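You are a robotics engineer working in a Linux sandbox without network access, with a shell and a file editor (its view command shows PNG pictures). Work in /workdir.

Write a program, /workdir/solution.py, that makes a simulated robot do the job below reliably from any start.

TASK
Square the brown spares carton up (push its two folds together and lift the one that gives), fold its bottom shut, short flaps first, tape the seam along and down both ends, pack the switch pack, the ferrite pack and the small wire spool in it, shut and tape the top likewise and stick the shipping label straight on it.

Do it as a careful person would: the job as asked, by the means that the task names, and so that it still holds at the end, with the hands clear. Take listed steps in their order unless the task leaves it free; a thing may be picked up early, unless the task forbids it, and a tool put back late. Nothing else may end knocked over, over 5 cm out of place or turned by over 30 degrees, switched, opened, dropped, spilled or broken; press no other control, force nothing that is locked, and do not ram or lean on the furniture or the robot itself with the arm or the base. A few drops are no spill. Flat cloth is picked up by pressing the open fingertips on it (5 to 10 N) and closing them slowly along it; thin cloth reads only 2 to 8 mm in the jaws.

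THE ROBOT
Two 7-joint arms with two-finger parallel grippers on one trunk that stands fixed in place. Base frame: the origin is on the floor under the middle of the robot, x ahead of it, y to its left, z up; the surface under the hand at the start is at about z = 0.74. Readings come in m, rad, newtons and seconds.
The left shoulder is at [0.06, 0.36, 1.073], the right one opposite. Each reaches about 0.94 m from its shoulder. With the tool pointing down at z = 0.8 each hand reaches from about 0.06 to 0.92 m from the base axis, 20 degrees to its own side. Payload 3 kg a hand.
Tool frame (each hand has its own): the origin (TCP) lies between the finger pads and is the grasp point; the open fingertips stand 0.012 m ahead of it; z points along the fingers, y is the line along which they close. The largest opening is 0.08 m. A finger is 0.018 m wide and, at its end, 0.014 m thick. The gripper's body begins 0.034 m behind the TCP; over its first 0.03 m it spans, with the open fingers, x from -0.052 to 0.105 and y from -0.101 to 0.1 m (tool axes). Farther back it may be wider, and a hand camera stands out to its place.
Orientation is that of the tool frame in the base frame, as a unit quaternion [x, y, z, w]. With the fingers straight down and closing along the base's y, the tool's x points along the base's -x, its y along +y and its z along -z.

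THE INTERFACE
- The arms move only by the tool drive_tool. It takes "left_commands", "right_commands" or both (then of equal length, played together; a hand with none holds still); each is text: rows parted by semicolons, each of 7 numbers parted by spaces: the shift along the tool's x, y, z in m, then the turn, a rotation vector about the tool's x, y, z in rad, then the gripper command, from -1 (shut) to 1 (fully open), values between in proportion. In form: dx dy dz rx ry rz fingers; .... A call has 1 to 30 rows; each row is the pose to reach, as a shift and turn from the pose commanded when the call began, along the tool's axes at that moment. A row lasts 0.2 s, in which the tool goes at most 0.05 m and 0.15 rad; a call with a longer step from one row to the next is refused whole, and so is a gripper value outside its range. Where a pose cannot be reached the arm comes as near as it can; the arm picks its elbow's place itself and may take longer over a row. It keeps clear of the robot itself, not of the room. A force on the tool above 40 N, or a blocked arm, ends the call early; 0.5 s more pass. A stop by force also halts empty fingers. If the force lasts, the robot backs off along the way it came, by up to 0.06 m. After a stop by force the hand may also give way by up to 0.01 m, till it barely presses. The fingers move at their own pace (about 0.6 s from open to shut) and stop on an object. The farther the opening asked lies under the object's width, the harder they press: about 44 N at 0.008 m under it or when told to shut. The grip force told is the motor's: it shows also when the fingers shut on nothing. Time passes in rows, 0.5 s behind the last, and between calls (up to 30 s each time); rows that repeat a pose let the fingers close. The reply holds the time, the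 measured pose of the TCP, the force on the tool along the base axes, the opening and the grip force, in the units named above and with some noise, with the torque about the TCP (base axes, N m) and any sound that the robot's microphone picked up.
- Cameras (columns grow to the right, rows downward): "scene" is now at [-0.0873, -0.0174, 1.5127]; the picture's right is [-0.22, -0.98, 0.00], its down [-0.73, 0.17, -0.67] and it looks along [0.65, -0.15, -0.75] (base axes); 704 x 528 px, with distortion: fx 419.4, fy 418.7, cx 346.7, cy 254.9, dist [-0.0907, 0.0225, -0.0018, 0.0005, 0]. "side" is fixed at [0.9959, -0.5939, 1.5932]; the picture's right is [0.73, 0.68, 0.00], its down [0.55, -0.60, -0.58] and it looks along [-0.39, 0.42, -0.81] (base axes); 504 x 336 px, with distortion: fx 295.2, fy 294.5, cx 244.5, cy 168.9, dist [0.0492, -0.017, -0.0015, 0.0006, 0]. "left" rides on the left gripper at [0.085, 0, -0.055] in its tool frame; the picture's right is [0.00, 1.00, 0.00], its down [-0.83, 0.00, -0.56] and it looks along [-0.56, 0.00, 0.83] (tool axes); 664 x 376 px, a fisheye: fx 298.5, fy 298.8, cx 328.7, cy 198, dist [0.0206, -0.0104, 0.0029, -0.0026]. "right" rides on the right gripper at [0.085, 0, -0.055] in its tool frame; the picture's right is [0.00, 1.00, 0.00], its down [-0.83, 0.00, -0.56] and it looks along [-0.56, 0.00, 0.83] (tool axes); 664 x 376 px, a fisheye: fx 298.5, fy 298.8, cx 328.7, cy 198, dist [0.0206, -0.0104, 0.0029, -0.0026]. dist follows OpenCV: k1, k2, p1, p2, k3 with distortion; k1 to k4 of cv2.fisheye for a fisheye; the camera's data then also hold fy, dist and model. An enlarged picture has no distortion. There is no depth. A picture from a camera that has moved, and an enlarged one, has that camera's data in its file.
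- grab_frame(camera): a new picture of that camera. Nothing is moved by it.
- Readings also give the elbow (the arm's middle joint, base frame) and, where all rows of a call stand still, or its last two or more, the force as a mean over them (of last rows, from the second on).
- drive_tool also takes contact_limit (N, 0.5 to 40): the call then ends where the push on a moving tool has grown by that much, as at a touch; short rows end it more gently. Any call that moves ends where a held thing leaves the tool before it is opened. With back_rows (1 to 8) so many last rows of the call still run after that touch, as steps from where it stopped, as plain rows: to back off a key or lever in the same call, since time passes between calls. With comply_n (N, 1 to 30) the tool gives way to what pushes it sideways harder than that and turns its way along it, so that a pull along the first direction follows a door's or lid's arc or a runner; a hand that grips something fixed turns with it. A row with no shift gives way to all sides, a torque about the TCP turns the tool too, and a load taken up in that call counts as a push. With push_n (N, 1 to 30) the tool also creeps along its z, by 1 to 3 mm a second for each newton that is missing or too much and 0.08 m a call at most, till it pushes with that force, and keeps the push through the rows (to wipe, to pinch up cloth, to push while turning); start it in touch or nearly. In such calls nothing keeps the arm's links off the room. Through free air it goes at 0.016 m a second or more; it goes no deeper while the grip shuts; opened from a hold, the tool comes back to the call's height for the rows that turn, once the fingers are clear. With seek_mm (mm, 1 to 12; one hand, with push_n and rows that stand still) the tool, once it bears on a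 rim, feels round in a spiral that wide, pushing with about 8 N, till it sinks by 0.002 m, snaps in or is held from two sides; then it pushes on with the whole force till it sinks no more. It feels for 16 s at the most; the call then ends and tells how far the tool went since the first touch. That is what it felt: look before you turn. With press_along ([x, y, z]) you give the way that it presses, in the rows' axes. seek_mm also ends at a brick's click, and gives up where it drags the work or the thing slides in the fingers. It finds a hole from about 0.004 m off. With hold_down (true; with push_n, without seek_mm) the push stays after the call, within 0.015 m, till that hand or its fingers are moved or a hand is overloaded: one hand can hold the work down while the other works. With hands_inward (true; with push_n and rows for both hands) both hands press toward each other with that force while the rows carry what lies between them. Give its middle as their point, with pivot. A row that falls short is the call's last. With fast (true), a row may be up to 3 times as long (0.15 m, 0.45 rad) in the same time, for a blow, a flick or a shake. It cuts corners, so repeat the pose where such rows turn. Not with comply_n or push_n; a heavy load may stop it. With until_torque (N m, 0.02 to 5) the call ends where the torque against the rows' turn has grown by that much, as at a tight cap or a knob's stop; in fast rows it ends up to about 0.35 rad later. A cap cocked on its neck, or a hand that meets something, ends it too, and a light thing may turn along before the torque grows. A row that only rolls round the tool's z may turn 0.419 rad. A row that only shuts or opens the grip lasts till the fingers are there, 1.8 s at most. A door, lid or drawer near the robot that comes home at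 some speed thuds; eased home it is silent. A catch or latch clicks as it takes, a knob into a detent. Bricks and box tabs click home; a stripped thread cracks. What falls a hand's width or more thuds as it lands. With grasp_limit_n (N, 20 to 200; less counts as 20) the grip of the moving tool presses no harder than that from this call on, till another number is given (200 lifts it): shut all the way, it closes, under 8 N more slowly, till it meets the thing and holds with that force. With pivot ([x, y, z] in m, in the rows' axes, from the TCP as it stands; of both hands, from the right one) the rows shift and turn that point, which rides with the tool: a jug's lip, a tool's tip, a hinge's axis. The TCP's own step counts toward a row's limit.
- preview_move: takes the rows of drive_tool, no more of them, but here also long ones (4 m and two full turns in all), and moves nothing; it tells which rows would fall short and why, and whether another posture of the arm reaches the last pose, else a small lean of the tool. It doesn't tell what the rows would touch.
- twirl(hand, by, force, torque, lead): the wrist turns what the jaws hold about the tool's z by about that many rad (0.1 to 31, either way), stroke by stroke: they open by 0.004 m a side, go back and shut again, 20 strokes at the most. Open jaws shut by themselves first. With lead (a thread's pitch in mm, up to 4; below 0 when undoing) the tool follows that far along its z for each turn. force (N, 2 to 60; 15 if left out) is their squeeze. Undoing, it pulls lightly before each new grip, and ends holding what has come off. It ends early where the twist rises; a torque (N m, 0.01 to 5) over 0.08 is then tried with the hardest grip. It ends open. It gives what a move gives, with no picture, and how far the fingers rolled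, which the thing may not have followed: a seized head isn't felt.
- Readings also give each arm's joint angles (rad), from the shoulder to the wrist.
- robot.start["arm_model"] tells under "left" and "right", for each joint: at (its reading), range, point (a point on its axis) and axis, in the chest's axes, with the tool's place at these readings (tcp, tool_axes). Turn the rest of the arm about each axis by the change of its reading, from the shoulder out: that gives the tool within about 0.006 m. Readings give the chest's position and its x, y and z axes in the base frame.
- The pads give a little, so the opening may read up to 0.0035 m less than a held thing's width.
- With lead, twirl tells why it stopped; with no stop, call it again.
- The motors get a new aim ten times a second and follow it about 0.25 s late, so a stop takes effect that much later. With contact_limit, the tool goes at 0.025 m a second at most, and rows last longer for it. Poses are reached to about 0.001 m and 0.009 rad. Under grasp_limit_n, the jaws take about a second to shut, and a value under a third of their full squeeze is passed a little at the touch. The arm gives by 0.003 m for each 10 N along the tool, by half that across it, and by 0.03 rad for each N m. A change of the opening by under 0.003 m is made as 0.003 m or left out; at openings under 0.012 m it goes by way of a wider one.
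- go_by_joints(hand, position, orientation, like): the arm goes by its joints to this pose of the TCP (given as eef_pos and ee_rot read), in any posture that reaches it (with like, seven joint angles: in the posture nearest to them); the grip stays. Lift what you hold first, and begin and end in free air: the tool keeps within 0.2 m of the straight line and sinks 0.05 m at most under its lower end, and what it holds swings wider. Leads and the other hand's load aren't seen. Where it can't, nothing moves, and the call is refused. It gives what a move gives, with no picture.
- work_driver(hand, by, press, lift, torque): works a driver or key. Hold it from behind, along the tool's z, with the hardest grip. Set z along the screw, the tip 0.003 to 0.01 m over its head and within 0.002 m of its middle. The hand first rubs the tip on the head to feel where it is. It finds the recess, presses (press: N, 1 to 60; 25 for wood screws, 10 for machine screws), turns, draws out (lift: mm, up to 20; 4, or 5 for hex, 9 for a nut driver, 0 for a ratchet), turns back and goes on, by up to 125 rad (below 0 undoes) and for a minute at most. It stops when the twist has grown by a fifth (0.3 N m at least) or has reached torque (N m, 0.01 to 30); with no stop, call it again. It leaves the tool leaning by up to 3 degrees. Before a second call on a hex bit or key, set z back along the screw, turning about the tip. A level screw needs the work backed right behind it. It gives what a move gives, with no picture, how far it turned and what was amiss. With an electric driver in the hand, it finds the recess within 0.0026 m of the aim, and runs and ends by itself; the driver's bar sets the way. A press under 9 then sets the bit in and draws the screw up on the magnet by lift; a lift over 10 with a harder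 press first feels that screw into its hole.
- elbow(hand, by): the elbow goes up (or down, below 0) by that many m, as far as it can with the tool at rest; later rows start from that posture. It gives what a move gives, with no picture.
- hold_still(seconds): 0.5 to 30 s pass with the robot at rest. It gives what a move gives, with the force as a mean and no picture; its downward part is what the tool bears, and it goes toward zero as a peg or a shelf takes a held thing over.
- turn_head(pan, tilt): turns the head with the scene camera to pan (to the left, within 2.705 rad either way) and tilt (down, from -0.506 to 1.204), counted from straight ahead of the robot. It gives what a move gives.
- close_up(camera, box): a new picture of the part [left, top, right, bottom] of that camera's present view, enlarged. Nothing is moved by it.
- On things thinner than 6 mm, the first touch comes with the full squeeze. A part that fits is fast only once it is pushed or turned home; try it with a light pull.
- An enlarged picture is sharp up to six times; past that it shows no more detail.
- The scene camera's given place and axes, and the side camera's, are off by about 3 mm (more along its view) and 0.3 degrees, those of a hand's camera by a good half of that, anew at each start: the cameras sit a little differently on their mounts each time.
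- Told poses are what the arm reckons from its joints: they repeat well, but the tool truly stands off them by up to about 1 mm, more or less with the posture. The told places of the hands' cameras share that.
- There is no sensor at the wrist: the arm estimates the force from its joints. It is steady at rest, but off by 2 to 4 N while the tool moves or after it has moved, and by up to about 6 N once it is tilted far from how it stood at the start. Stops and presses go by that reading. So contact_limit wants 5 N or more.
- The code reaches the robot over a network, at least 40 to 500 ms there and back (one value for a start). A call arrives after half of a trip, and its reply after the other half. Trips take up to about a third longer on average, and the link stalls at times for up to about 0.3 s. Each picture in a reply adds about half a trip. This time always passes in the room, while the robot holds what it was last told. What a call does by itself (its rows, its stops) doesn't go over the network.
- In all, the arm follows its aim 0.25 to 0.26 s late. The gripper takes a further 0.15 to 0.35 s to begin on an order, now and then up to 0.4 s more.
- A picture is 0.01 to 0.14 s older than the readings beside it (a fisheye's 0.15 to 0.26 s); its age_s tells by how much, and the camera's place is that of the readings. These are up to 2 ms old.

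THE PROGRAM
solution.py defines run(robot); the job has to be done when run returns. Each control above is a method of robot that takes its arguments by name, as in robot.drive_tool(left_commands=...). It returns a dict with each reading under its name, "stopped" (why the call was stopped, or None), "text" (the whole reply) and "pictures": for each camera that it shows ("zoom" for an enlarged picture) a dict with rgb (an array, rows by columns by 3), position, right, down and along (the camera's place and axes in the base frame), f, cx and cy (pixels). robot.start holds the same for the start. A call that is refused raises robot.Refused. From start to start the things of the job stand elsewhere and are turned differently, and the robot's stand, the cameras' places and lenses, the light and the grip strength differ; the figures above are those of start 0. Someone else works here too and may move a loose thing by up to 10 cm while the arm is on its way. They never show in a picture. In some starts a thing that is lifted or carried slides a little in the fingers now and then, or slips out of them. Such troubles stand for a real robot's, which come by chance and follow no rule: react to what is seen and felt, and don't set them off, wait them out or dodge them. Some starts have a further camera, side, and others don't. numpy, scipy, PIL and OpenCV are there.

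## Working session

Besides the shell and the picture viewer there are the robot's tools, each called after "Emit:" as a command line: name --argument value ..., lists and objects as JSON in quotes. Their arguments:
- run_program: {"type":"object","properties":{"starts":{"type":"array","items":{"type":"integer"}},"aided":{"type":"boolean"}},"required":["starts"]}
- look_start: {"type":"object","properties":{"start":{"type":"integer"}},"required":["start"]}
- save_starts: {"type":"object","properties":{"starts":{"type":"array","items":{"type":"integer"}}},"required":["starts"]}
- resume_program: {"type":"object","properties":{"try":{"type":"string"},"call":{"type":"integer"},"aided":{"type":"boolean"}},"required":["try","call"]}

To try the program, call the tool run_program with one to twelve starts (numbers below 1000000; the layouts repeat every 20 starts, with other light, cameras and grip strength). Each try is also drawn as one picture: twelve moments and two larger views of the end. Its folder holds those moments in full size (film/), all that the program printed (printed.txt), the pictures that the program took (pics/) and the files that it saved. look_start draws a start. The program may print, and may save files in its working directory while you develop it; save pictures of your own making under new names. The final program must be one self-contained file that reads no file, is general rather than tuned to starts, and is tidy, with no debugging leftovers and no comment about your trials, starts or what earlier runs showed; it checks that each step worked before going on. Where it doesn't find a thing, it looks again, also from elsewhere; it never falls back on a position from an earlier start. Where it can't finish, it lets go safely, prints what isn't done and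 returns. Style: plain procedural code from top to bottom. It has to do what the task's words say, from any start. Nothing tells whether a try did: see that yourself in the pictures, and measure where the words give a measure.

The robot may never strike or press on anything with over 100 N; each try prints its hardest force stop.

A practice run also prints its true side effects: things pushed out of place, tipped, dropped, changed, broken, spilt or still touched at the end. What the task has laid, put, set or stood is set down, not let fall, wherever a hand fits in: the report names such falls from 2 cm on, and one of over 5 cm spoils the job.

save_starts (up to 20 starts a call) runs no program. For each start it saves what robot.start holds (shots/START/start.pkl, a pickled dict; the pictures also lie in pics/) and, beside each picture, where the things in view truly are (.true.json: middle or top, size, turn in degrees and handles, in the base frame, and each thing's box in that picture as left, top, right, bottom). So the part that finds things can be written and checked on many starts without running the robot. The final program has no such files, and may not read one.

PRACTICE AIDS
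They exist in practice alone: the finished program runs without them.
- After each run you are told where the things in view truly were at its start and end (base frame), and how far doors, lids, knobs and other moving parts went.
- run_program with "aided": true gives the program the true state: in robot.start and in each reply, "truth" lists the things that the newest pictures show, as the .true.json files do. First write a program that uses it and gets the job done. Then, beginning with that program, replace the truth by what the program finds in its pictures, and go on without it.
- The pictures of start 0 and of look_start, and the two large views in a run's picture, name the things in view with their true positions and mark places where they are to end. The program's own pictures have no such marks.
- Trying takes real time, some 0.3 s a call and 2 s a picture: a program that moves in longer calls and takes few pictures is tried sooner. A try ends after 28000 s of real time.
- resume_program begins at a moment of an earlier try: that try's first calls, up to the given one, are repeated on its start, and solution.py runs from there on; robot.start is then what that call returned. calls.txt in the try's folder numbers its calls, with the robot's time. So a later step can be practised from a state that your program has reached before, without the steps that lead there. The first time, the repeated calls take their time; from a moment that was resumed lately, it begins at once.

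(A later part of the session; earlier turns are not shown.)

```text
truly, at the end (base frame, m): brown spares carton middle [0.537, -0.336, 0.787], turned -156.0 degrees; switch pack middle [0.55, -0.246, 0.764], turned -156.0 degrees; brown spares carton inside top [0.506, -0.266, 0.748], turned -156.0 degrees; ferrite pack middle [0.454, -0.288, 0.763], turned -156.0 degrees; small wire spool middle [0.454, -0.288, 0.795], turned -72.0 degrees; shipping label middle [0.486, -0.236, 0.835], turned -66.0 degrees; red tape gun middle [0.507, -0.571, 0.769], turned -1.0 degrees; brown spares carton right top flap middle [0.435, -0.296, 0.829], turned to 89.9 degrees (shut 90.0, open 0.0)
truly, parts that move: brown spares carton left top flap turns from 90 (shut) to 0 (open) degrees: 0 at the start, -1.5 to 93.4 on the way, 89.9 at the end; brown spares carton front top flap turns from 90 (shut) to 0 (open) degrees: 0 at the start, -105.5 to 90.3 on the way, 90.2 at the end; brown spares carton back top flap turns from 90 (shut) to 0 (open) degrees: 0 at the start, -103.7 to 90.3 on the way, 90.2 at the end; brown spares carton left wall turns from 90 (shut) to 0 (open) degrees: 2 at the start, 2 to 134.8 on the way, 87.5 at the end; brown spares carton back wall turns from 90 (shut) to 0 (open) degrees: 178 at the start, 45.2 to 178 on the way, 92.5 at the end; brown spares carton right top flap turns from 90 (shut) to 0 (open) degrees: -0 at the start, -0 to 93.3 on the way, 89.9 at the end; brown spares carton right wall turns from 90 (shut) to 0 (open) degrees: 2 at the start, 2 to 134.8 on the way, 87.5 at the end; brown spares carton left bottom flap turns from 90 (shut) to 0 (open) degrees: 0 at the start, 0 to 90 on the way, 89.7 at the end
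Trouble: a move ended early (stopped in row 1 (left hand): the held thing left the tool; the commanded pose is now the measured one).
The switch pack lies in the carton, but may have fallen in instead of being set down.

start 200: the program ran to its end; ended at 893 s after 396 calls; force stops 0; side effects: none; picture: runs/097_start200/film.png
truly, at the start (base frame, m): brown spares carton middle [0.625, -0.313, 0.742], turned -85.0 degrees; switch pack middle [0.493, -0.01, 0.757], turned -102.0 degrees; brown spares carton inside top [0.585, -0.317, 0.818], turned -85.0 degrees; ferrite pack middle [0.602, -0.034, 0.756], turned -157.0 degrees; small wire spool middle [0.588, 0.104, 0.756], turned 76.0 degrees; shipping label middle [0.716, 0.101, 0.815], turned -89.0 degrees; brown spares carton back bottom flap middle [0.554, -0.47, 0.751], turned to 0.0 degrees (shut 90.0, open 0.0); brown spares carton back wall middle [0.637, -0.463, 0.751], turned to 178.0 degrees (shut 90.0, open 0.0); brown spares carton front bottom flap middle [0.541, -0.321, 0.742], turned to 0.0 degrees (shut 90.0, open 0.0); brown spares carton left bottom flap middle [0.542, -0.285, 0.748], turned to 0.0 degrees (shut 90.0, open 0.0); brown spares carton left wall middle [0.622, -0.278, 0.748], turned to 2.0 degrees (shut 90.0, open 0.0); brown spares carton back top flap middle [0.721, -0.456, 0.751], turned to 0.0 degrees (shut 90.0, open 0.0); brown spares carton front top flap middle [0.708, -0.306, 0.742], turned to 0.0 degrees (shut 90.0, open 0.0); brown spares carton left top flap middle [0.702, -0.272, 0.748], turned to 0.0 degrees (shut 90.0, open 0.0); red tape gun middle [0.62, -0.641, 0.769], turned 10.0 degrees; label feeder middle [0.749, 0.102, 0.777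], turned -89.0 degrees
truly, at the end (base frame, m): brown spares carton middle [0.598, -0.352, 0.787], turned -172.0 degrees; switch pack middle [0.637, -0.268, 0.764], turned -171.0 degrees; brown spares carton inside top [0.587, -0.276, 0.748], turned -172.0 degrees; ferrite pack middle [0.533, -0.274, 0.763], turned -170.0 degrees; small wire spool middle [0.636, -0.264, 0.797], turned -38.0 degrees; shipping label middle [0.576, -0.242, 0.835], turned -81.0 degrees
truly, parts that move: brown spares carton back bottom flap turns from 90 (shut) to 0 (open) degrees: 0 at the start, -102.1 to 90.3 on the way, 90 at the end; brown spares carton back wall turns from 90 (shut) to 0 (open) degrees: 178 at the start, 45 to 178 on the way, 92.5 at the end; brown spares carton front bottom flap turns from 90 (shut) to 0 (open) degrees: 0 at the start, -104.3 to 90.3 on the way, 90 at the end; brown spares carton left bottom flap turns from 90 (shut) to 0 (open) degrees: 0 at the start, 0 to 90.7 on the way, 89.7 at the end; brown spares carton left wall turns from 90 (shut) to 0 (open) degrees: 2 at the start, 2 to 135 on the way, 87.5 at the end; brown spares carton back top flap turns from 90 (shut) to 0 (open) degrees: 0 at the start, -104 to 90.3 on the way, 90.2 at the end; brown spares carton front top flap turns from 90 (shut) to 0 (open) degrees: 0 at the start, -105.6 to 90.3 on the way, 90.2 at the end; brown spares carton left top flap turns from 90 (shut) to 0 (open) degrees: 0 at the start, -1.8 to 95.7 on the way, 89.9 at the end

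start 201: the program ran to its end; ended at 981 s after 409 calls; force stops 0; side effects: none; picture: runs/097_start201/film.png
truly, at the start (base frame, m): brown spares carton middle [0.511, -0.291, 0.742], turned -93.0 degrees; switch pack middle [0.402, -0.052, 0.757], turned 120.0 degrees; brown spares carton inside top [0.472, -0.289, 0.818], turned -93.0 degrees; ferrite pack middle [0.552, -0.056, 0.756], turned 134.0 degrees; small wire spool middle [0.427, 0.105, 0.756], turned 120.0 degrees; shipping label middle [0.595, 0.088, 0.815], turned -87.0 degrees; label feeder middle [0.628, 0.09, 0.777], turned -87.0 degrees; brown spares carton back wall middle [0.503, -0.441, 0.751], turned to 178.0 degrees (shut 90.0, open 0.0); brown spares carton back top flap middle [0.587, -0.445, 0.751], turned to 0.0 degrees (shut 90.0, open 0.0); brown spares carton front top flap middle [0.595, -0.295, 0.742], turned to 0.0 degrees (shut 90.0, open 0.0); brown spares carton left wall middle [0.513, -0.256, 0.748], turned to 2.0 degrees (shut 90.0, open 0.0); brown spares carton left top flap middle [0.593, -0.26, 0.748], turned to 0.0 degrees (shut 90.0, open 0.0); brown spares carton back bottom flap middle [0.419, -0.436, 0.751], turned to 0.0 degrees (shut 90.0, open 0.0); brown spares carton front bottom flap middle [0.427, -0.286, 0.742], turned to 0.0 degrees (shut 90.0, open 0.0); brown spares carton left bottom flap middle [0.433, -0.251, 0.748], turned to 0.0 degrees (shut 90.0, open 0.0); red tape gun middle [0.536, -0.622, 0.769], turned 6.0 degrees
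truly, at the end (base frame, m): brown spares carton middle [0.573, -0.346, 0.787], turned -160.0 degrees; switch pack middle [0.596, -0.258, 0.764], turned 21.0 degrees; brown spares carton inside top [0.546, -0.274, 0.748], turned -160.0 degrees; ferrite pack middle [0.5, -0.289, 0.763], turned 20.0 degrees; small wire spool middle [0.595, -0.259, 0.797], turned -39.0 degrees; shipping label middle [0.53, -0.237, 0.835], turned -70.0 degrees; red tape gun middle [0.54, -0.625, 0.769], turned 7.0 degrees; brown spares carton right top flap middle [0.474, -0.299, 0.829], turned to 89.9 degrees (shut 90.0, open 0.0)
truly, parts that move: brown spares carton back wall turns from 90 (shut) to 0 (open) degrees: 178 at the start, 45 to 178 on the way, 92.4 at the end; brown spares carton back top flap turns from 90 (shut) to 0 (open) degrees: 0 at the start, -104.3 to 90.3 on the way, 90.2 at the end; brown spares carton front top flap turns from 90 (shut) to 0 (open) degrees: 0 at the start, -105.9 to 90.3 on the way, 90.1 at the end; brown spares carton left wall turns from 90 (shut) to 0 (open) degrees: 2 at the start, 2 to 135 on the way, 87.6 at the end; brown spares carton left top flap turns from 90 (shut) to 0 (open) degrees: 0 at the start, -1.7 to 90.9 on the way, 89.9 at the end; brown spares carton back bottom flap turns from 90 (shut) to 0 (open) degrees: 0 at the start, -102.7 to 90.3 on the way, 90 at the end; brown spares carton front bottom flap turns from 90 (shut) to 0 (open) degrees: 0 at the start, -103.6 to 90.3 on the way, 90 at the end; brown spares carton left bottom flap turns from 90 (shut) to 0 (open) degrees: 0 at the start, 0 to 90 on the way, 89.7 at the end

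start 206: the program ran to its end; ended at 759 s after 387 calls; force stops 0; side effects: none; picture: runs/097_start206/film.png
truly, at the start (base frame, m): brown spares carton middle [0.616, -0.208, 0.742], turned -78.0 degrees; switch pack middle [0.524, 0.015, 0.757], turned -35.0 degrees; brown spares carton inside top [0.578, -0.216, 0.818], turned -78.0 degrees; ferrite pack middle [0.645, 0.092, 0.756], turned 85.0 degrees; small wire spool middle [0.561, 0.18, 0.756], turned 86.0 degrees; shipping label middle [0.742, 0.15, 0.815], turned -90.0 degrees; brown spares carton left bottom flap middle [0.531, -0.19, 0.748], turned to 0.0 degrees (shut 90.0, open 0.0); brown spares carton front bottom flap middle [0.534, -0.225, 0.742], turned to 0.0 degrees (shut 90.0, open 0.0); brown spares carton left wall middle [0.609, -0.174, 0.748], turned to 2.0 degrees (shut 90.0, open 0.0); brown spares carton back bottom flap middle [0.565, -0.372, 0.751], turned to 0.0 degrees (shut 90.0, open 0.0); label feeder middle [0.775, 0.15, 0.777], turned -90.0 degrees; brown spares carton left top flap middle [0.687, -0.158, 0.748], turned to 0.0 degrees (shut 90.0, open 0.0); brown spares carton back wall middle [0.647, -0.355, 0.751], turned to 178.0 degrees (shut 90.0, open 0.0); brown spares carton front top flap middle [0.698, -0.191, 0.742], turned to 0.0 degrees (shut 90.0, open 0.0); brown spares carton back top flap middle [0.729, -0.338, 0.751], turned to 0.0 degrees (shut 90.0, open 0.0)
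truly, at the end (base frame, m): brown spares carton middle [0.596, -0.353, 0.787], turned -168.0 degrees; switch pack middle [0.633, -0.269, 0.764], turned -169.0 degrees; brown spares carton inside top [0.581, -0.278, 0.748], turned -168.0 degrees; ferrite pack middle [0.53, -0.294, 0.763], turned -169.0 degrees; small wire spool middle [0.633, -0.269, 0.797], turned 38.0 degrees; shipping label middle [0.574, -0.24, 0.835], turned -78.0 degrees
truly, parts that move: brown spares carton left bottom flap turns from 90 (shut) to 0 (open) degrees: 0 at the start, 0 to 90 on the way, 89.7 at the end; brown spares carton front bottom flap turns from 90 (shut) to 0 (open) degrees: 0 at the start, -103.2 to 90.3 on the way, 90 at the end; brown spares carton left wall turns from 90 (shut) to 0 (open) degrees: 2 at the start, 2 to 135 on the way, 88.3 at the end; brown spares carton back bottom flap turns from 90 (shut) to 0 (open) degrees: 0 at the start, -102.8 to 90.3 on the way, 90 at the end; brown spares carton left top flap turns from 90 (shut) to 0 (open) degrees: 0 at the start, -1.4 to 90.7 on the way, 89.9 at the end; brown spares carton back wall turns from 90 (shut) to 0 (open) degrees: 178 at the start, 45 to 178 on the way, 91.7 at the end; brown spares carton front top flap turns from 90 (shut) to 0 (open) degrees: 0 at the start, -104.9 to 90.3 on the way, 90.2 at the end; brown spares carton back top flap turns from 90 (shut) to 0 (open) degrees: 0 at the start, -104.5 to 90.3 on the way, 90.2 at the end

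start 207: the program ran to its end; ended at 1071 s after 521 calls; force stops 0; side effects: none; picture: runs/097_start207/film.png
truly, at the start (base frame, m): brown spares carton middle [0.522, -0.044, 0.742], turned -83.0 degrees; switch pack middle [0.458, 0.153, 0.757], turned -65.0 degrees; brown spares carton inside top [0.483, -0.048, 0.818], turned -83.0 degrees; ferrite pack middle [0.569, 0.226, 0.756], turned -77.0 degrees; small wire spool middle [0.489, 0.334, 0.756], turned 84.0 degrees; shipping label middle [0.682, 0.271, 0.815], turned -68.0 degrees; brown spares carton back wall middle [0.54, -0.193, 0.751], turned to 178.0 degrees (shut 90.0, open 0.0); brown spares carton left wall middle [0.518, -0.009, 0.748], turned to 2.0 degrees (shut 90.0, open 0.0); brown spares carton front top flap middle [0.606, -0.034, 0.742], turned to 0.0 degrees (shut 90.0, open 0.0); brown spares carton back top flap middle [0.623, -0.183, 0.751], turned to 0.0 degrees (shut 90.0, open 0.0); brown spares carton left top flap middle [0.598, 0.0, 0.748], turned to 0.0 degrees (shut 90.0, open 0.0); brown spares carton front bottom flap middle [0.439, -0.053, 0.742], turned to 0.0 degrees (shut 90.0, open 0.0); brown spares carton left bottom flap middle [0.439, -0.018, 0.748], turned to 0.0 degrees (shut 90.0, open 0.0); brown spares carton back bottom flap middle [0.456, -0.202, 0.751], turned to 0.0 degrees (shut 90.0, open 0.0); label feeder middle [0.712, 0.283, 0.777], turned -68.0 degrees; red tape gun middle [0.58, -0.38, 0.769], turned -2.0 degrees
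truly, at the end (base frame, m): brown spares carton middle [0.536, -0.107, 0.787], turned -154.0 degrees; switch pack middle [0.548, -0.014, 0.764], turned 26.0 degrees; brown spares carton inside top [0.502, -0.038, 0.748], turned -154.0 degrees; ferrite pack middle [0.447, -0.054, 0.763], turned -154.0 degrees; small wire spool middle [0.547, -0.015, 0.797], turned -130.0 degrees; shipping label middle [0.482, -0.01, 0.835], turned -63.0 degrees
truly, parts that move: brown spares carton back wall turns from 90 (shut) to 0 (open) degrees: 178 at the start, 45 to 178 on the way, 92.4 at the end; brown spares carton left wall turns from 90 (shut) to 0 (open) degrees: 2 at the start, 2 to 135 on the way, 87.6 at the end; brown spares carton front top flap turns from 90 (shut) to 0 (open) degrees: 0 at the start, -106.2 to 90.3 on the way, 90.2 at the end; brown spares carton back top flap turns from 90 (shut) to 0 (open) degrees: 0 at the start, -105.5 to 90.3 on the way, 90.2 at the end; brown spares carton left top flap turns from 90 (shut) to 0 (open) degrees: 0 at the start, -1.5 to 93.7 on the way, 89.9 at the end; brown spares carton front bottom flap turns from 90 (shut) to 0 (open) degrees: 0 at the start, -103.9 to 90.3 on the way, 90 at the end; brown spares carton left bottom flap turns from 90 (shut) to 0 (open) degrees: 0 at the start, 0 to 91.1 on the way, 89.7 at the end; brown spares carton back bottom flap turns from 90 (shut) to 0 (open) degrees: 0 at the start, -102.4 to 90.3 on the way, 90 at the end
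Trouble: a move ended early (stopped in row 5 (right hand): the held thing left the tool; the commanded pose is now the measured one).
Trouble: a move ended early (stopped in row 5 (right hand): the held thing left the tool; the commanded pose is now the measured one).
Trouble: a move ended early (out of reach).

start 210: the program ran to its end; ended at 871 s after 381 calls; force stops 0; side effects: none; picture: runs/097_start210/film.png
truly, at the start (base frame, m): brown spares carton middle [0.666, -0.152, 0.742], turned -95.0 degrees; switch pack middle [0.546, 0.003, 0.757], turned 57.0 degrees; brown spares carton inside top [0.627, -0.149, 0.818], turned -95.0 degrees; ferrite pack middle [0.648, 0.058, 0.756], turned -79.0 degrees; small wire spool middle [0.649, 0.177, 0.756], turned 84.0 degrees; shipping label middle [0.776, 0.142, 0.815], turned -114.0 degrees; brown spares carton back wall middle [0.653, -0.301, 0.751], turned to 178.0 degrees (shut 90.0, open 0.0); brown spares carton back bottom flap middle [0.569, -0.294, 0.751], turned to 0.0 degrees (shut 90.0, open 0.0); brown spares carton front bottom flap middle [0.583, -0.144, 0.742], turned to 0.0 degrees (shut 90.0, open 0.0); brown spares carton left wall middle [0.67, -0.117, 0.748], turned to 2.0 degrees (shut 90.0, open 0.0); brown spares carton left bottom flap middle [0.59, -0.11, 0.748], turned to 0.0 degrees (shut 90.0, open 0.0); brown spares carton right wall middle [0.649, -0.337, 0.744], turned to 2.0 degrees (shut 90.0, open 0.0); brown spares carton right bottom flap middle [0.57, -0.329, 0.744], turned to -0.0 degrees (shut 90.0, open 0.0); brown spares carton back top flap middle [0.736, -0.309, 0.751], turned to 0.0 degrees (shut 90.0, open 0.0); brown spares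 carton front top flap middle [0.75, -0.16, 0.742], turned to 0.0 degrees (shut 90.0, open 0.0); brown spares carton left top flap middle [0.749, -0.125, 0.748], turned to 0.0 degrees (shut 90.0, open 0.0)
truly, at the end (base frame, m): brown spares carton middle [0.651, -0.278, 0.787], turned -173.0 degrees; switch pack middle [0.691, -0.194, 0.764], turned 7.0 degrees; brown spares carton inside top [0.641, -0.202, 0.748], turned -173.0 degrees; ferrite pack middle [0.584, -0.202, 0.763], turned -172.0 degrees; small wire spool middle [0.691, -0.191, 0.797], turned 31.0 degrees; shipping label middle [0.632, -0.165, 0.835], turned -82.0 degrees
truly, parts that move: brown spares carton back wall turns from 90 (shut) to 0 (open) degrees: 178 at the start, 45 to 178 on the way, 92.5 at the end; brown spares carton back bottom flap turns from 90 (shut) to 0 (open) degrees: 0 at the start, -103.1 to 90.3 on the way, 90 at the end; brown spares carton front bottom flap turns from 90 (shut) to 0 (open) degrees: 0 at the start, -103.2 to 90.3 on the way, 90 at the end; brown spares carton left wall turns from 90 (shut) to 0 (open) degrees: 2 at the start, 2 to 135 on the way, 87.5 at the end; brown spares carton left bottom flap turns from 90 (shut) to 0 (open) degrees: 0 at the start, 0 to 90.4 on the way, 89.7 at the end; brown spares carton right wall turns from 90 (shut) to 0 (open) degrees: 2 at the start, 2 to 135 on the way, 87.5 at the end; brown spares carton right bottom flap turns from 90 (shut) to 0 (open) degrees: -0 at the start, -0 to 90.2 on the way, 89.7 at the end; brown spares carton back top flap turns from 90 (shut) to 0 (open) degrees: 0 at the start, -103.8 to 90.3 on the way, 90.2 at the end

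start 213: the program ran to its end; ended at 855 s after 409 calls; force stops 0; side effects: none; picture: runs/097_start213/film.png
truly, at the start (base frame, m): brown spares carton middle [0.628, -0.036, 0.742], turned -95.0 degrees; switch pack middle [0.533, 0.183, 0.757], turned -74.0 degrees; brown spares carton inside top [0.589, -0.033, 0.818], turned -95.0 degrees; ferrite pack middle [0.643, 0.172, 0.756], turned 21.0 degrees; small wire spool middle [0.529, 0.293, 0.756], turned 83.0 degrees; shipping label middle [0.741, 0.252, 0.815], turned -84.0 degrees; brown spares carton back wall middle [0.615, -0.185, 0.751], turned to 178.0 degrees (shut 90.0, open 0.0); brown spares carton back bottom flap middle [0.532, -0.178, 0.751], turned to 0.0 degrees (shut 90.0, open 0.0); brown spares carton left wall middle [0.632, -0.001, 0.748], turned to 2.0 degrees (shut 90.0, open 0.0); brown spares carton front bottom flap middle [0.545, -0.029, 0.742], turned to 0.0 degrees (shut 90.0, open 0.0); brown spares carton left bottom flap middle [0.552, 0.006, 0.748], turned to 0.0 degrees (shut 90.0, open 0.0); brown spares carton back top flap middle [0.699, -0.193, 0.751], turned to 0.0 degrees (shut 90.0, open 0.0); brown spares carton front top flap middle [0.712, -0.044, 0.742], turned to 0.0 degrees (shut 90.0, open 0.0); brown spares carton left top flap middle [0.711, -0.008, 0.748], turned to 0.0 degrees (shut 90.0, open 0.0); label feeder middle [0.774, 0.255, 0.777], turned -84.0 degrees
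truly, at the end (base frame, m): brown spares carton middle [0.622, -0.186, 0.787], turned -162.0 degrees; switch pack middle [0.647, -0.103, 0.764], turned 17.0 degrees; brown spares carton inside top [0.599, -0.113, 0.748], turned -162.0 degrees; ferrite pack middle [0.552, -0.133, 0.763], turned 17.0 degrees; small wire spool middle [0.646, -0.104, 0.797], turned -95.0 degrees; shipping label middle [0.588, -0.075, 0.835], turned -72.0 degrees
truly, parts that move: brown spares carton back wall turns from 90 (shut) to 0 (open) degrees: 178 at the start, 45 to 178 on the way, 91.6 at the end; brown spares carton back bottom flap turns from 90 (shut) to 0 (open) degrees: 0 at the start, -102.6 to 90.3 on the way, 90 at the end; brown spares carton left wall turns from 90 (shut) to 0 (open) degrees: 2 at the start, 2 to 135 on the way, 88.4 at the end; brown spares carton front bottom flap turns from 90 (shut) to 0 (open) degrees: 0 at the start, -102.3 to 90.3 on the way, 90 at the end; brown spares carton left bottom flap turns from 90 (shut) to 0 (open) degrees: 0 at the start, -0.1 to 90 on the way, 89.7 at the end; brown spares carton back top flap turns from 90 (shut) to 0 (open) degrees: 0 at the start, -104.4 to 90.3 on the way, 90.2 at the end; brown spares carton front top flap turns from 90 (shut) to 0 (open) degrees: 0 at the start, -104.4 to 90.3 on the way, 90.2 at the end; brown spares carton left top flap turns from 90 (shut) to 0 (open) degrees: 0 at the start, -1.4 to 90.1 on the way, 89.9 at the end
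Trouble: the switch pack is not in the jaws.

start 215: the program ran to its end; ended at 877 s after 403 calls; force stops 0; side effects: none; picture: runs/097_start215/film.png
truly, at the start (base frame, m): brown spares carton middle [0.619, -0.082, 0.742], turned -97.0 degrees; switch pack middle [0.512, 0.146, 0.757], turned -112.0 degrees; brown spares carton inside top [0.58, -0.077, 0.818], turned -97.0 degrees; ferrite pack middle [0.606, 0.154, 0.756], turned -89.0 degrees; small wire spool middle [0.538, 0.303, 0.756], turned 113.0 degrees; shipping label middle [0.7, 0.285, 0.815], turned -88.0 degrees; brown spares carton back bottom flap middle [0.518, -0.221, 0.751], turned to 0.0 degrees (shut 90.0, open 0.0); brown spares carton front bottom flap middle [0.536, -0.072, 0.742], turned to 0.0 degrees (shut 90.0, open 0.0); brown spares carton back wall middle [0.601, -0.231, 0.751], turned to 178.0 degrees (shut 90.0, open 0.0); brown spares carton left bottom flap middle [0.544, -0.037, 0.748], turned to 0.0 degrees (shut 90.0, open 0.0); brown spares carton left wall middle [0.623, -0.047, 0.748], turned to 2.0 degrees (shut 90.0, open 0.0); brown spares carton right bottom flap middle [0.517, -0.256, 0.744], turned to -0.0 degrees (shut 90.0, open 0.0); brown spares carton right wall middle [0.597, -0.266, 0.744], turned to 2.0 degrees (shut 90.0, open 0.0); brown spares carton back top flap middle [0.684, -0.241, 0.751], turned to 0.0 degrees (shut 90.0, open 0.0); brown spares carton front top flap middle [0.702, -0.092, 0.742], turned to 0.0 degrees (shut 90.0, open 0.0); brown spares carton left top flap middle [0.703, -0.057, 0.748], turned to 0.0 degrees (shut 90.0, open 0.0)
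truly, at the end (base frame, m): brown spares carton middle [0.602, -0.222, 0.787], turned -164.0 degrees; switch pack middle [0.626, -0.134, 0.764], turned -164.0 degrees; brown spares carton inside top [0.581, -0.148, 0.748], turned -164.0 degrees; ferrite pack middle [0.527, -0.162, 0.763], turned -164.0 degrees; small wire spool middle [0.627, -0.134, 0.797], turned -112.0 degrees; shipping label middle [0.567, -0.118, 0.835], turned -73.0 degrees
truly, parts that move: brown spares carton back bottom flap turns from 90 (shut) to 0 (open) degrees: 0 at the start, -102.3 to 90.3 on the way, 90 at the end; brown spares carton front bottom flap turns from 90 (shut) to 0 (open) degrees: 0 at the start, -103 to 90.3 on the way, 90 at the end; brown spares carton back wall turns from 90 (shut) to 0 (open) degrees: 178 at the start, 45 to 178 on the way, 92.5 at the end; brown spares carton left bottom flap turns from 90 (shut) to 0 (open) degrees: 0 at the start, -0.4 to 90.1 on the way, 89.7 at the end; brown spares carton left wall turns from 90 (shut) to 0 (open) degrees: 2 at the start, 2 to 135 on the way, 87.5 at the end; brown spares carton right bottom flap turns from 90 (shut) to 0 (open) degrees: -0 at the start, -0 to 90.5 on the way, 89.7 at the end; brown spares carton right wall turns from 90 (shut) to 0 (open) degrees: 2 at the start, 2 to 135 on the way, 87.5 at the end; brown spares carton back top flap turns from 90 (shut) to 0 (open) degrees: 0 at the start, -104.3 to 90.3 on the way, 90.2 at the end

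start 218: the program ran to its end; ended at 575 s after 246 calls; force stops 0; side effects: none; picture: runs/097_start218/film.png
truly, at the start (base frame, m): brown spares carton middle [0.586, -0.245, 0.742], turned -105.0 degrees; switch pack middle [0.503, 0.005, 0.757], turned 58.0 degrees; brown spares carton inside top [0.548, -0.234, 0.818], turned -105.0 degrees; ferrite pack middle [0.626, 0.011, 0.756], turned 49.0 degrees; small wire spool middle [0.578, 0.107, 0.756], turned 95.0 degrees; shipping label middle [0.742, 0.1, 0.815], turned -90.0 degrees; brown spares carton back wall middle [0.548, -0.389, 0.751], turned to 178.0 degrees (shut 90.0, open 0.0); brown spares carton back bottom flap middle [0.467, -0.368, 0.751], turned to 0.0 degrees (shut 90.0, open 0.0); brown spares carton left wall middle [0.595, -0.211, 0.748], turned to 2.0 degrees (shut 90.0, open 0.0); brown spares carton back top flap middle [0.629, -0.411, 0.751], turned to 0.0 degrees (shut 90.0, open 0.0); brown spares carton front bottom flap middle [0.505, -0.223, 0.742], turned to 0.0 degrees (shut 90.0, open 0.0); brown spares carton front top flap middle [0.667, -0.266, 0.742], turned to 0.0 degrees (shut 90.0, open 0.0); label feeder middle [0.775, 0.1, 0.777], turned -90.0 degrees; brown spares carton left bottom flap middle [0.518, -0.19, 0.748], turned to 0.0 degrees (shut 90.0, open 0.0); brown spares carton left top flap middle [0.672, -0.231, 0.748], turned to 0.0 degrees (shut 90.0, open 0.0)
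truly, at the end (base frame, m): brown spares carton middle [0.542, -0.34, 0.861], turned 16.0 degrees; switch pack middle [0.503, 0.005, 0.757], turned 58.0 degrees; brown spares carton inside top [0.521, -0.267, 0.901], turned 16.0 degrees; ferrite pack middle [0.626, 0.011, 0.756], turned 49.0 degrees; small wire spool middle [0.578, 0.107, 0.756], turned 95.0 degrees; shipping label middle [0.742, 0.1, 0.815], turned -90.0 degrees; brown spares carton front bottom flap middle [0.534, -0.314, 0.933], turned to 47.1 degrees (shut 90.0, open 0.0); brown spares carton left bottom flap middle [0.453, -0.288, 0.904], turned to 88.5 degrees (shut 90.0, open 0.0); brown spares carton left wall middle [0.416, -0.297, 0.861], turned to 87.9 degrees (shut 90.0, open 0.0)
truly, parts that move: brown spares carton back wall turns from 90 (shut) to 0 (open) degrees: 178 at the start, 45 to 178 on the way, 92.1 at the end; brown spares carton back bottom flap turns from 90 (shut) to 0 (open) degrees: 0 at the start, -101.7 to 90.3 on the way, 48.2 at the end; brown spares carton left wall turns from 90 (shut) to 0 (open) degrees: 2 at the start, 2 to 135 on the way, 87.9 at the end; brown spares carton back top flap turns from 90 (shut) to 0 (open) degrees: 0 at the start, -1.1 to 3.5 on the way, 1.3 at the end; brown spares carton front bottom flap turns from 90 (shut) to 0 (open) degrees: 0 at the start, -104.3 to 90.3 on the way, 47.1 at the end; brown spares carton front top flap turns from 90 (shut) to 0 (open) degrees: 0 at the start, -1.6 to 2.4 on the way, -0.7 at the end; brown spares carton left bottom flap turns from 90 (shut) to 0 (open) degrees: 0 at the start, 0 to 90 on the way, 88.5 at the end; brown spares carton left top flap turns from 90 (shut) to 0 (open) degrees: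 0 at the start, -1.9 to 0 on the way, -1.3 at the end
Trouble: the tape does not come off the gun.
Trouble: a move ended early (stopped in row 5 (right hand): the held thing left the tool; the commanded pose is now the measured one).
Trouble: the tape gun was not found.
Trouble: the tape gun was not found.
Trouble: the tape gun was not found.
Not done: shutting and taping the bottom; turning the carton over; packing the switch pack; packing the ferrite pack; packing the small wire spool; shutting and taping the top; sticking the label on.
```

```bash
cd /workdir; ls runs/097_start218 runs/097_start218/pics | head -80; sed -n 120,250p runs/097_start218/calls.txt | cut -c1-160
```

```text
runs/097_start218:
calls.txt
film
film.png
pics
printed.txt
solution.py

runs/097_start218/pics:
000_left.json
000_left.png
000_right.json
000_right.png
000_scene.json
000_scene.png
000_side.json
000_side.png
001_scene.json
001_scene.png
002_scene.json
002_scene.png
004_left.json
004_left.png
006_right.json
006_right.png
007_scene.json
007_scene.png
021_left.json
021_left.png
022_right.json
022_right.png
023_scene.json
023_scene.png
025_left.json
025_left.png
026_right.json
026_right.png
027_scene.json
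027_scene.png
039_left.json
039_left.png
040_right.json
040_right.png
041_scene.json
041_scene.png
062_left.json
062_left.png
063_right.json
063_right.png
065_scene.json
065_scene.png
081_left.json
081_left.png
082_right.json
082_right.png
083_scene.json
083_scene.png
090_left.json
090_left.png
091_right.json
091_right.png
092_scene.json
092_scene.png
106_left.json
106_left.png
107_right.json
107_right.png
108_scene.json
108_scene.png
131_right.json
131_right.png
132_scene.json
132_scene.png
136_right.json
136_right.png
138_right.json
138_right.png
145_right.json
145_right.png
180_left.json
120 268.4 s drive_tool
121 270.9 s drive_tool
122 272.4 s drive_tool
123 273.7 s drive_tool
124 275.0 s drive_tool
125 276.3 s drive_tool
126 277.6 s drive_tool
127 278.9 s drive_tool
128 280.2 s drive_tool
129 281.7 s drive_tool
130 283.0 s drive_tool
131 284.3 s drive_tool
132 286.0 s drive_tool
133 287.2 s drive_tool
134 288.5 s drive_tool
135 290.2 s hold_still
136 292.4 s drive_tool
137 294.5 s drive_tool
138 295.9 s drive_tool
139 297.6 s hold_still
140 299.1 s drive_tool
141 301.0 s drive_tool
142 302.1 s drive_tool
143 304.0 s drive_tool
144 308.1 s drive_tool
145 310.9 s go_by_joints
146 312.8 s drive_tool
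147 315.1 s go_by_joints
148 319.7 s drive_tool
149 319.8 s grab_frame
150 320.1 s grab_frame
151 320.4 s grab_frame
152 324.3 s drive_tool
153 326.8 s go_by_joints
154 328.3 s drive_tool
155 331.0 s go_by_joints
156 331.2 s grab_frame
157 338.4 s turn_head
158 338.6 s grab_frame
159 346.5 s turn_head
160 348.5 s drive_tool
161 348.7 s grab_frame
162 348.9 s grab_frame
163 362.8 s drive_tool
164 364.2 s go_by_joints
165 365.4 s turn_head
166 368.9 s drive_tool
167 369.1 s grab_frame
168 369.3 s grab_frame
169 384.7 s drive_tool
170 387.2 s go_by_joints
171 388.4 s turn_head
172 390.0 s hold_still
173 391.1 s drive_tool
174 393.0 s drive_tool
175 394.9 s drive_tool
176 396.8 s drive_tool
177 398.9 s drive_tool
178 400.4 s go_by_joints
179 402.1 s drive_tool
180 403.5 s go_by_joints
181 408.0 s drive_tool
182 408.2 s grab_frame
183 408.5 s grab_frame
184 408.8 s grab_frame
185 412.3 s drive_tool
186 414.2 s go_by_joints
187 415.7 s drive_tool
188 418.4 s go_by_joints
189 418.6 s grab_frame
190 426.7 s turn_head
191 426.9 s grab_frame
192 434.4 s turn_head
193 436.3 s drive_tool
194 436.4 s grab_frame
195 436.7 s grab_frame
196 450.2 s drive_tool
197 452.3 s go_by_joints
198 453.5 s turn_head
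199 457.8 s drive_tool
200 457.9 s grab_frame
201 458.2 s grab_frame
202 471.9 s drive_tool
203 474.4 s go_by_joints
204 475.5 s turn_head
205 477.2 s hold_still
206 478.3 s drive_tool
207 480.2 s drive_tool
208 481.3 s drive_tool
209 483.1 s drive_tool
210 485.2 s drive_tool
211 486.7 s go_by_joints
212 488.4 s drive_tool
213 489.8 s go_by_joints
214 494.3 s drive_tool
215 494.5 s grab_frame
216 494.8 s grab_frame
217 495.0 s grab_frame
218 498.7 s drive_tool
219 501.2 s go_by_joints
220 502.7 s drive_tool
221 505.4 s go_by_joints
222 505.6 s grab_frame
223 512.5 s turn_head
224 512.6 s grab_frame
225 520.2 s turn_head
226 522.1 s drive_tool
227 522.3 s grab_frame
228 522.5 s grab_frame
229 536.6 s drive_tool
230 538.0 s go_by_joints
231 539.2 s turn_head
232 542.7 s drive_tool
233 542.9 s grab_frame
234 543.2 s grab_frame
235 556.3 s drive_tool
236 558.8 s go_by_joints
237 559.9 s turn_head
238 561.6 s hold_still
239 562.7 s drive_tool
240 564.6 s drive_tool
241 566.4 s drive_tool
242 568.3 s drive_tool
243 570.4 s drive_tool
244 571.8 s go_by_joints
245 573.5 s drive_tool
246 574.8 s go_by_joints
```

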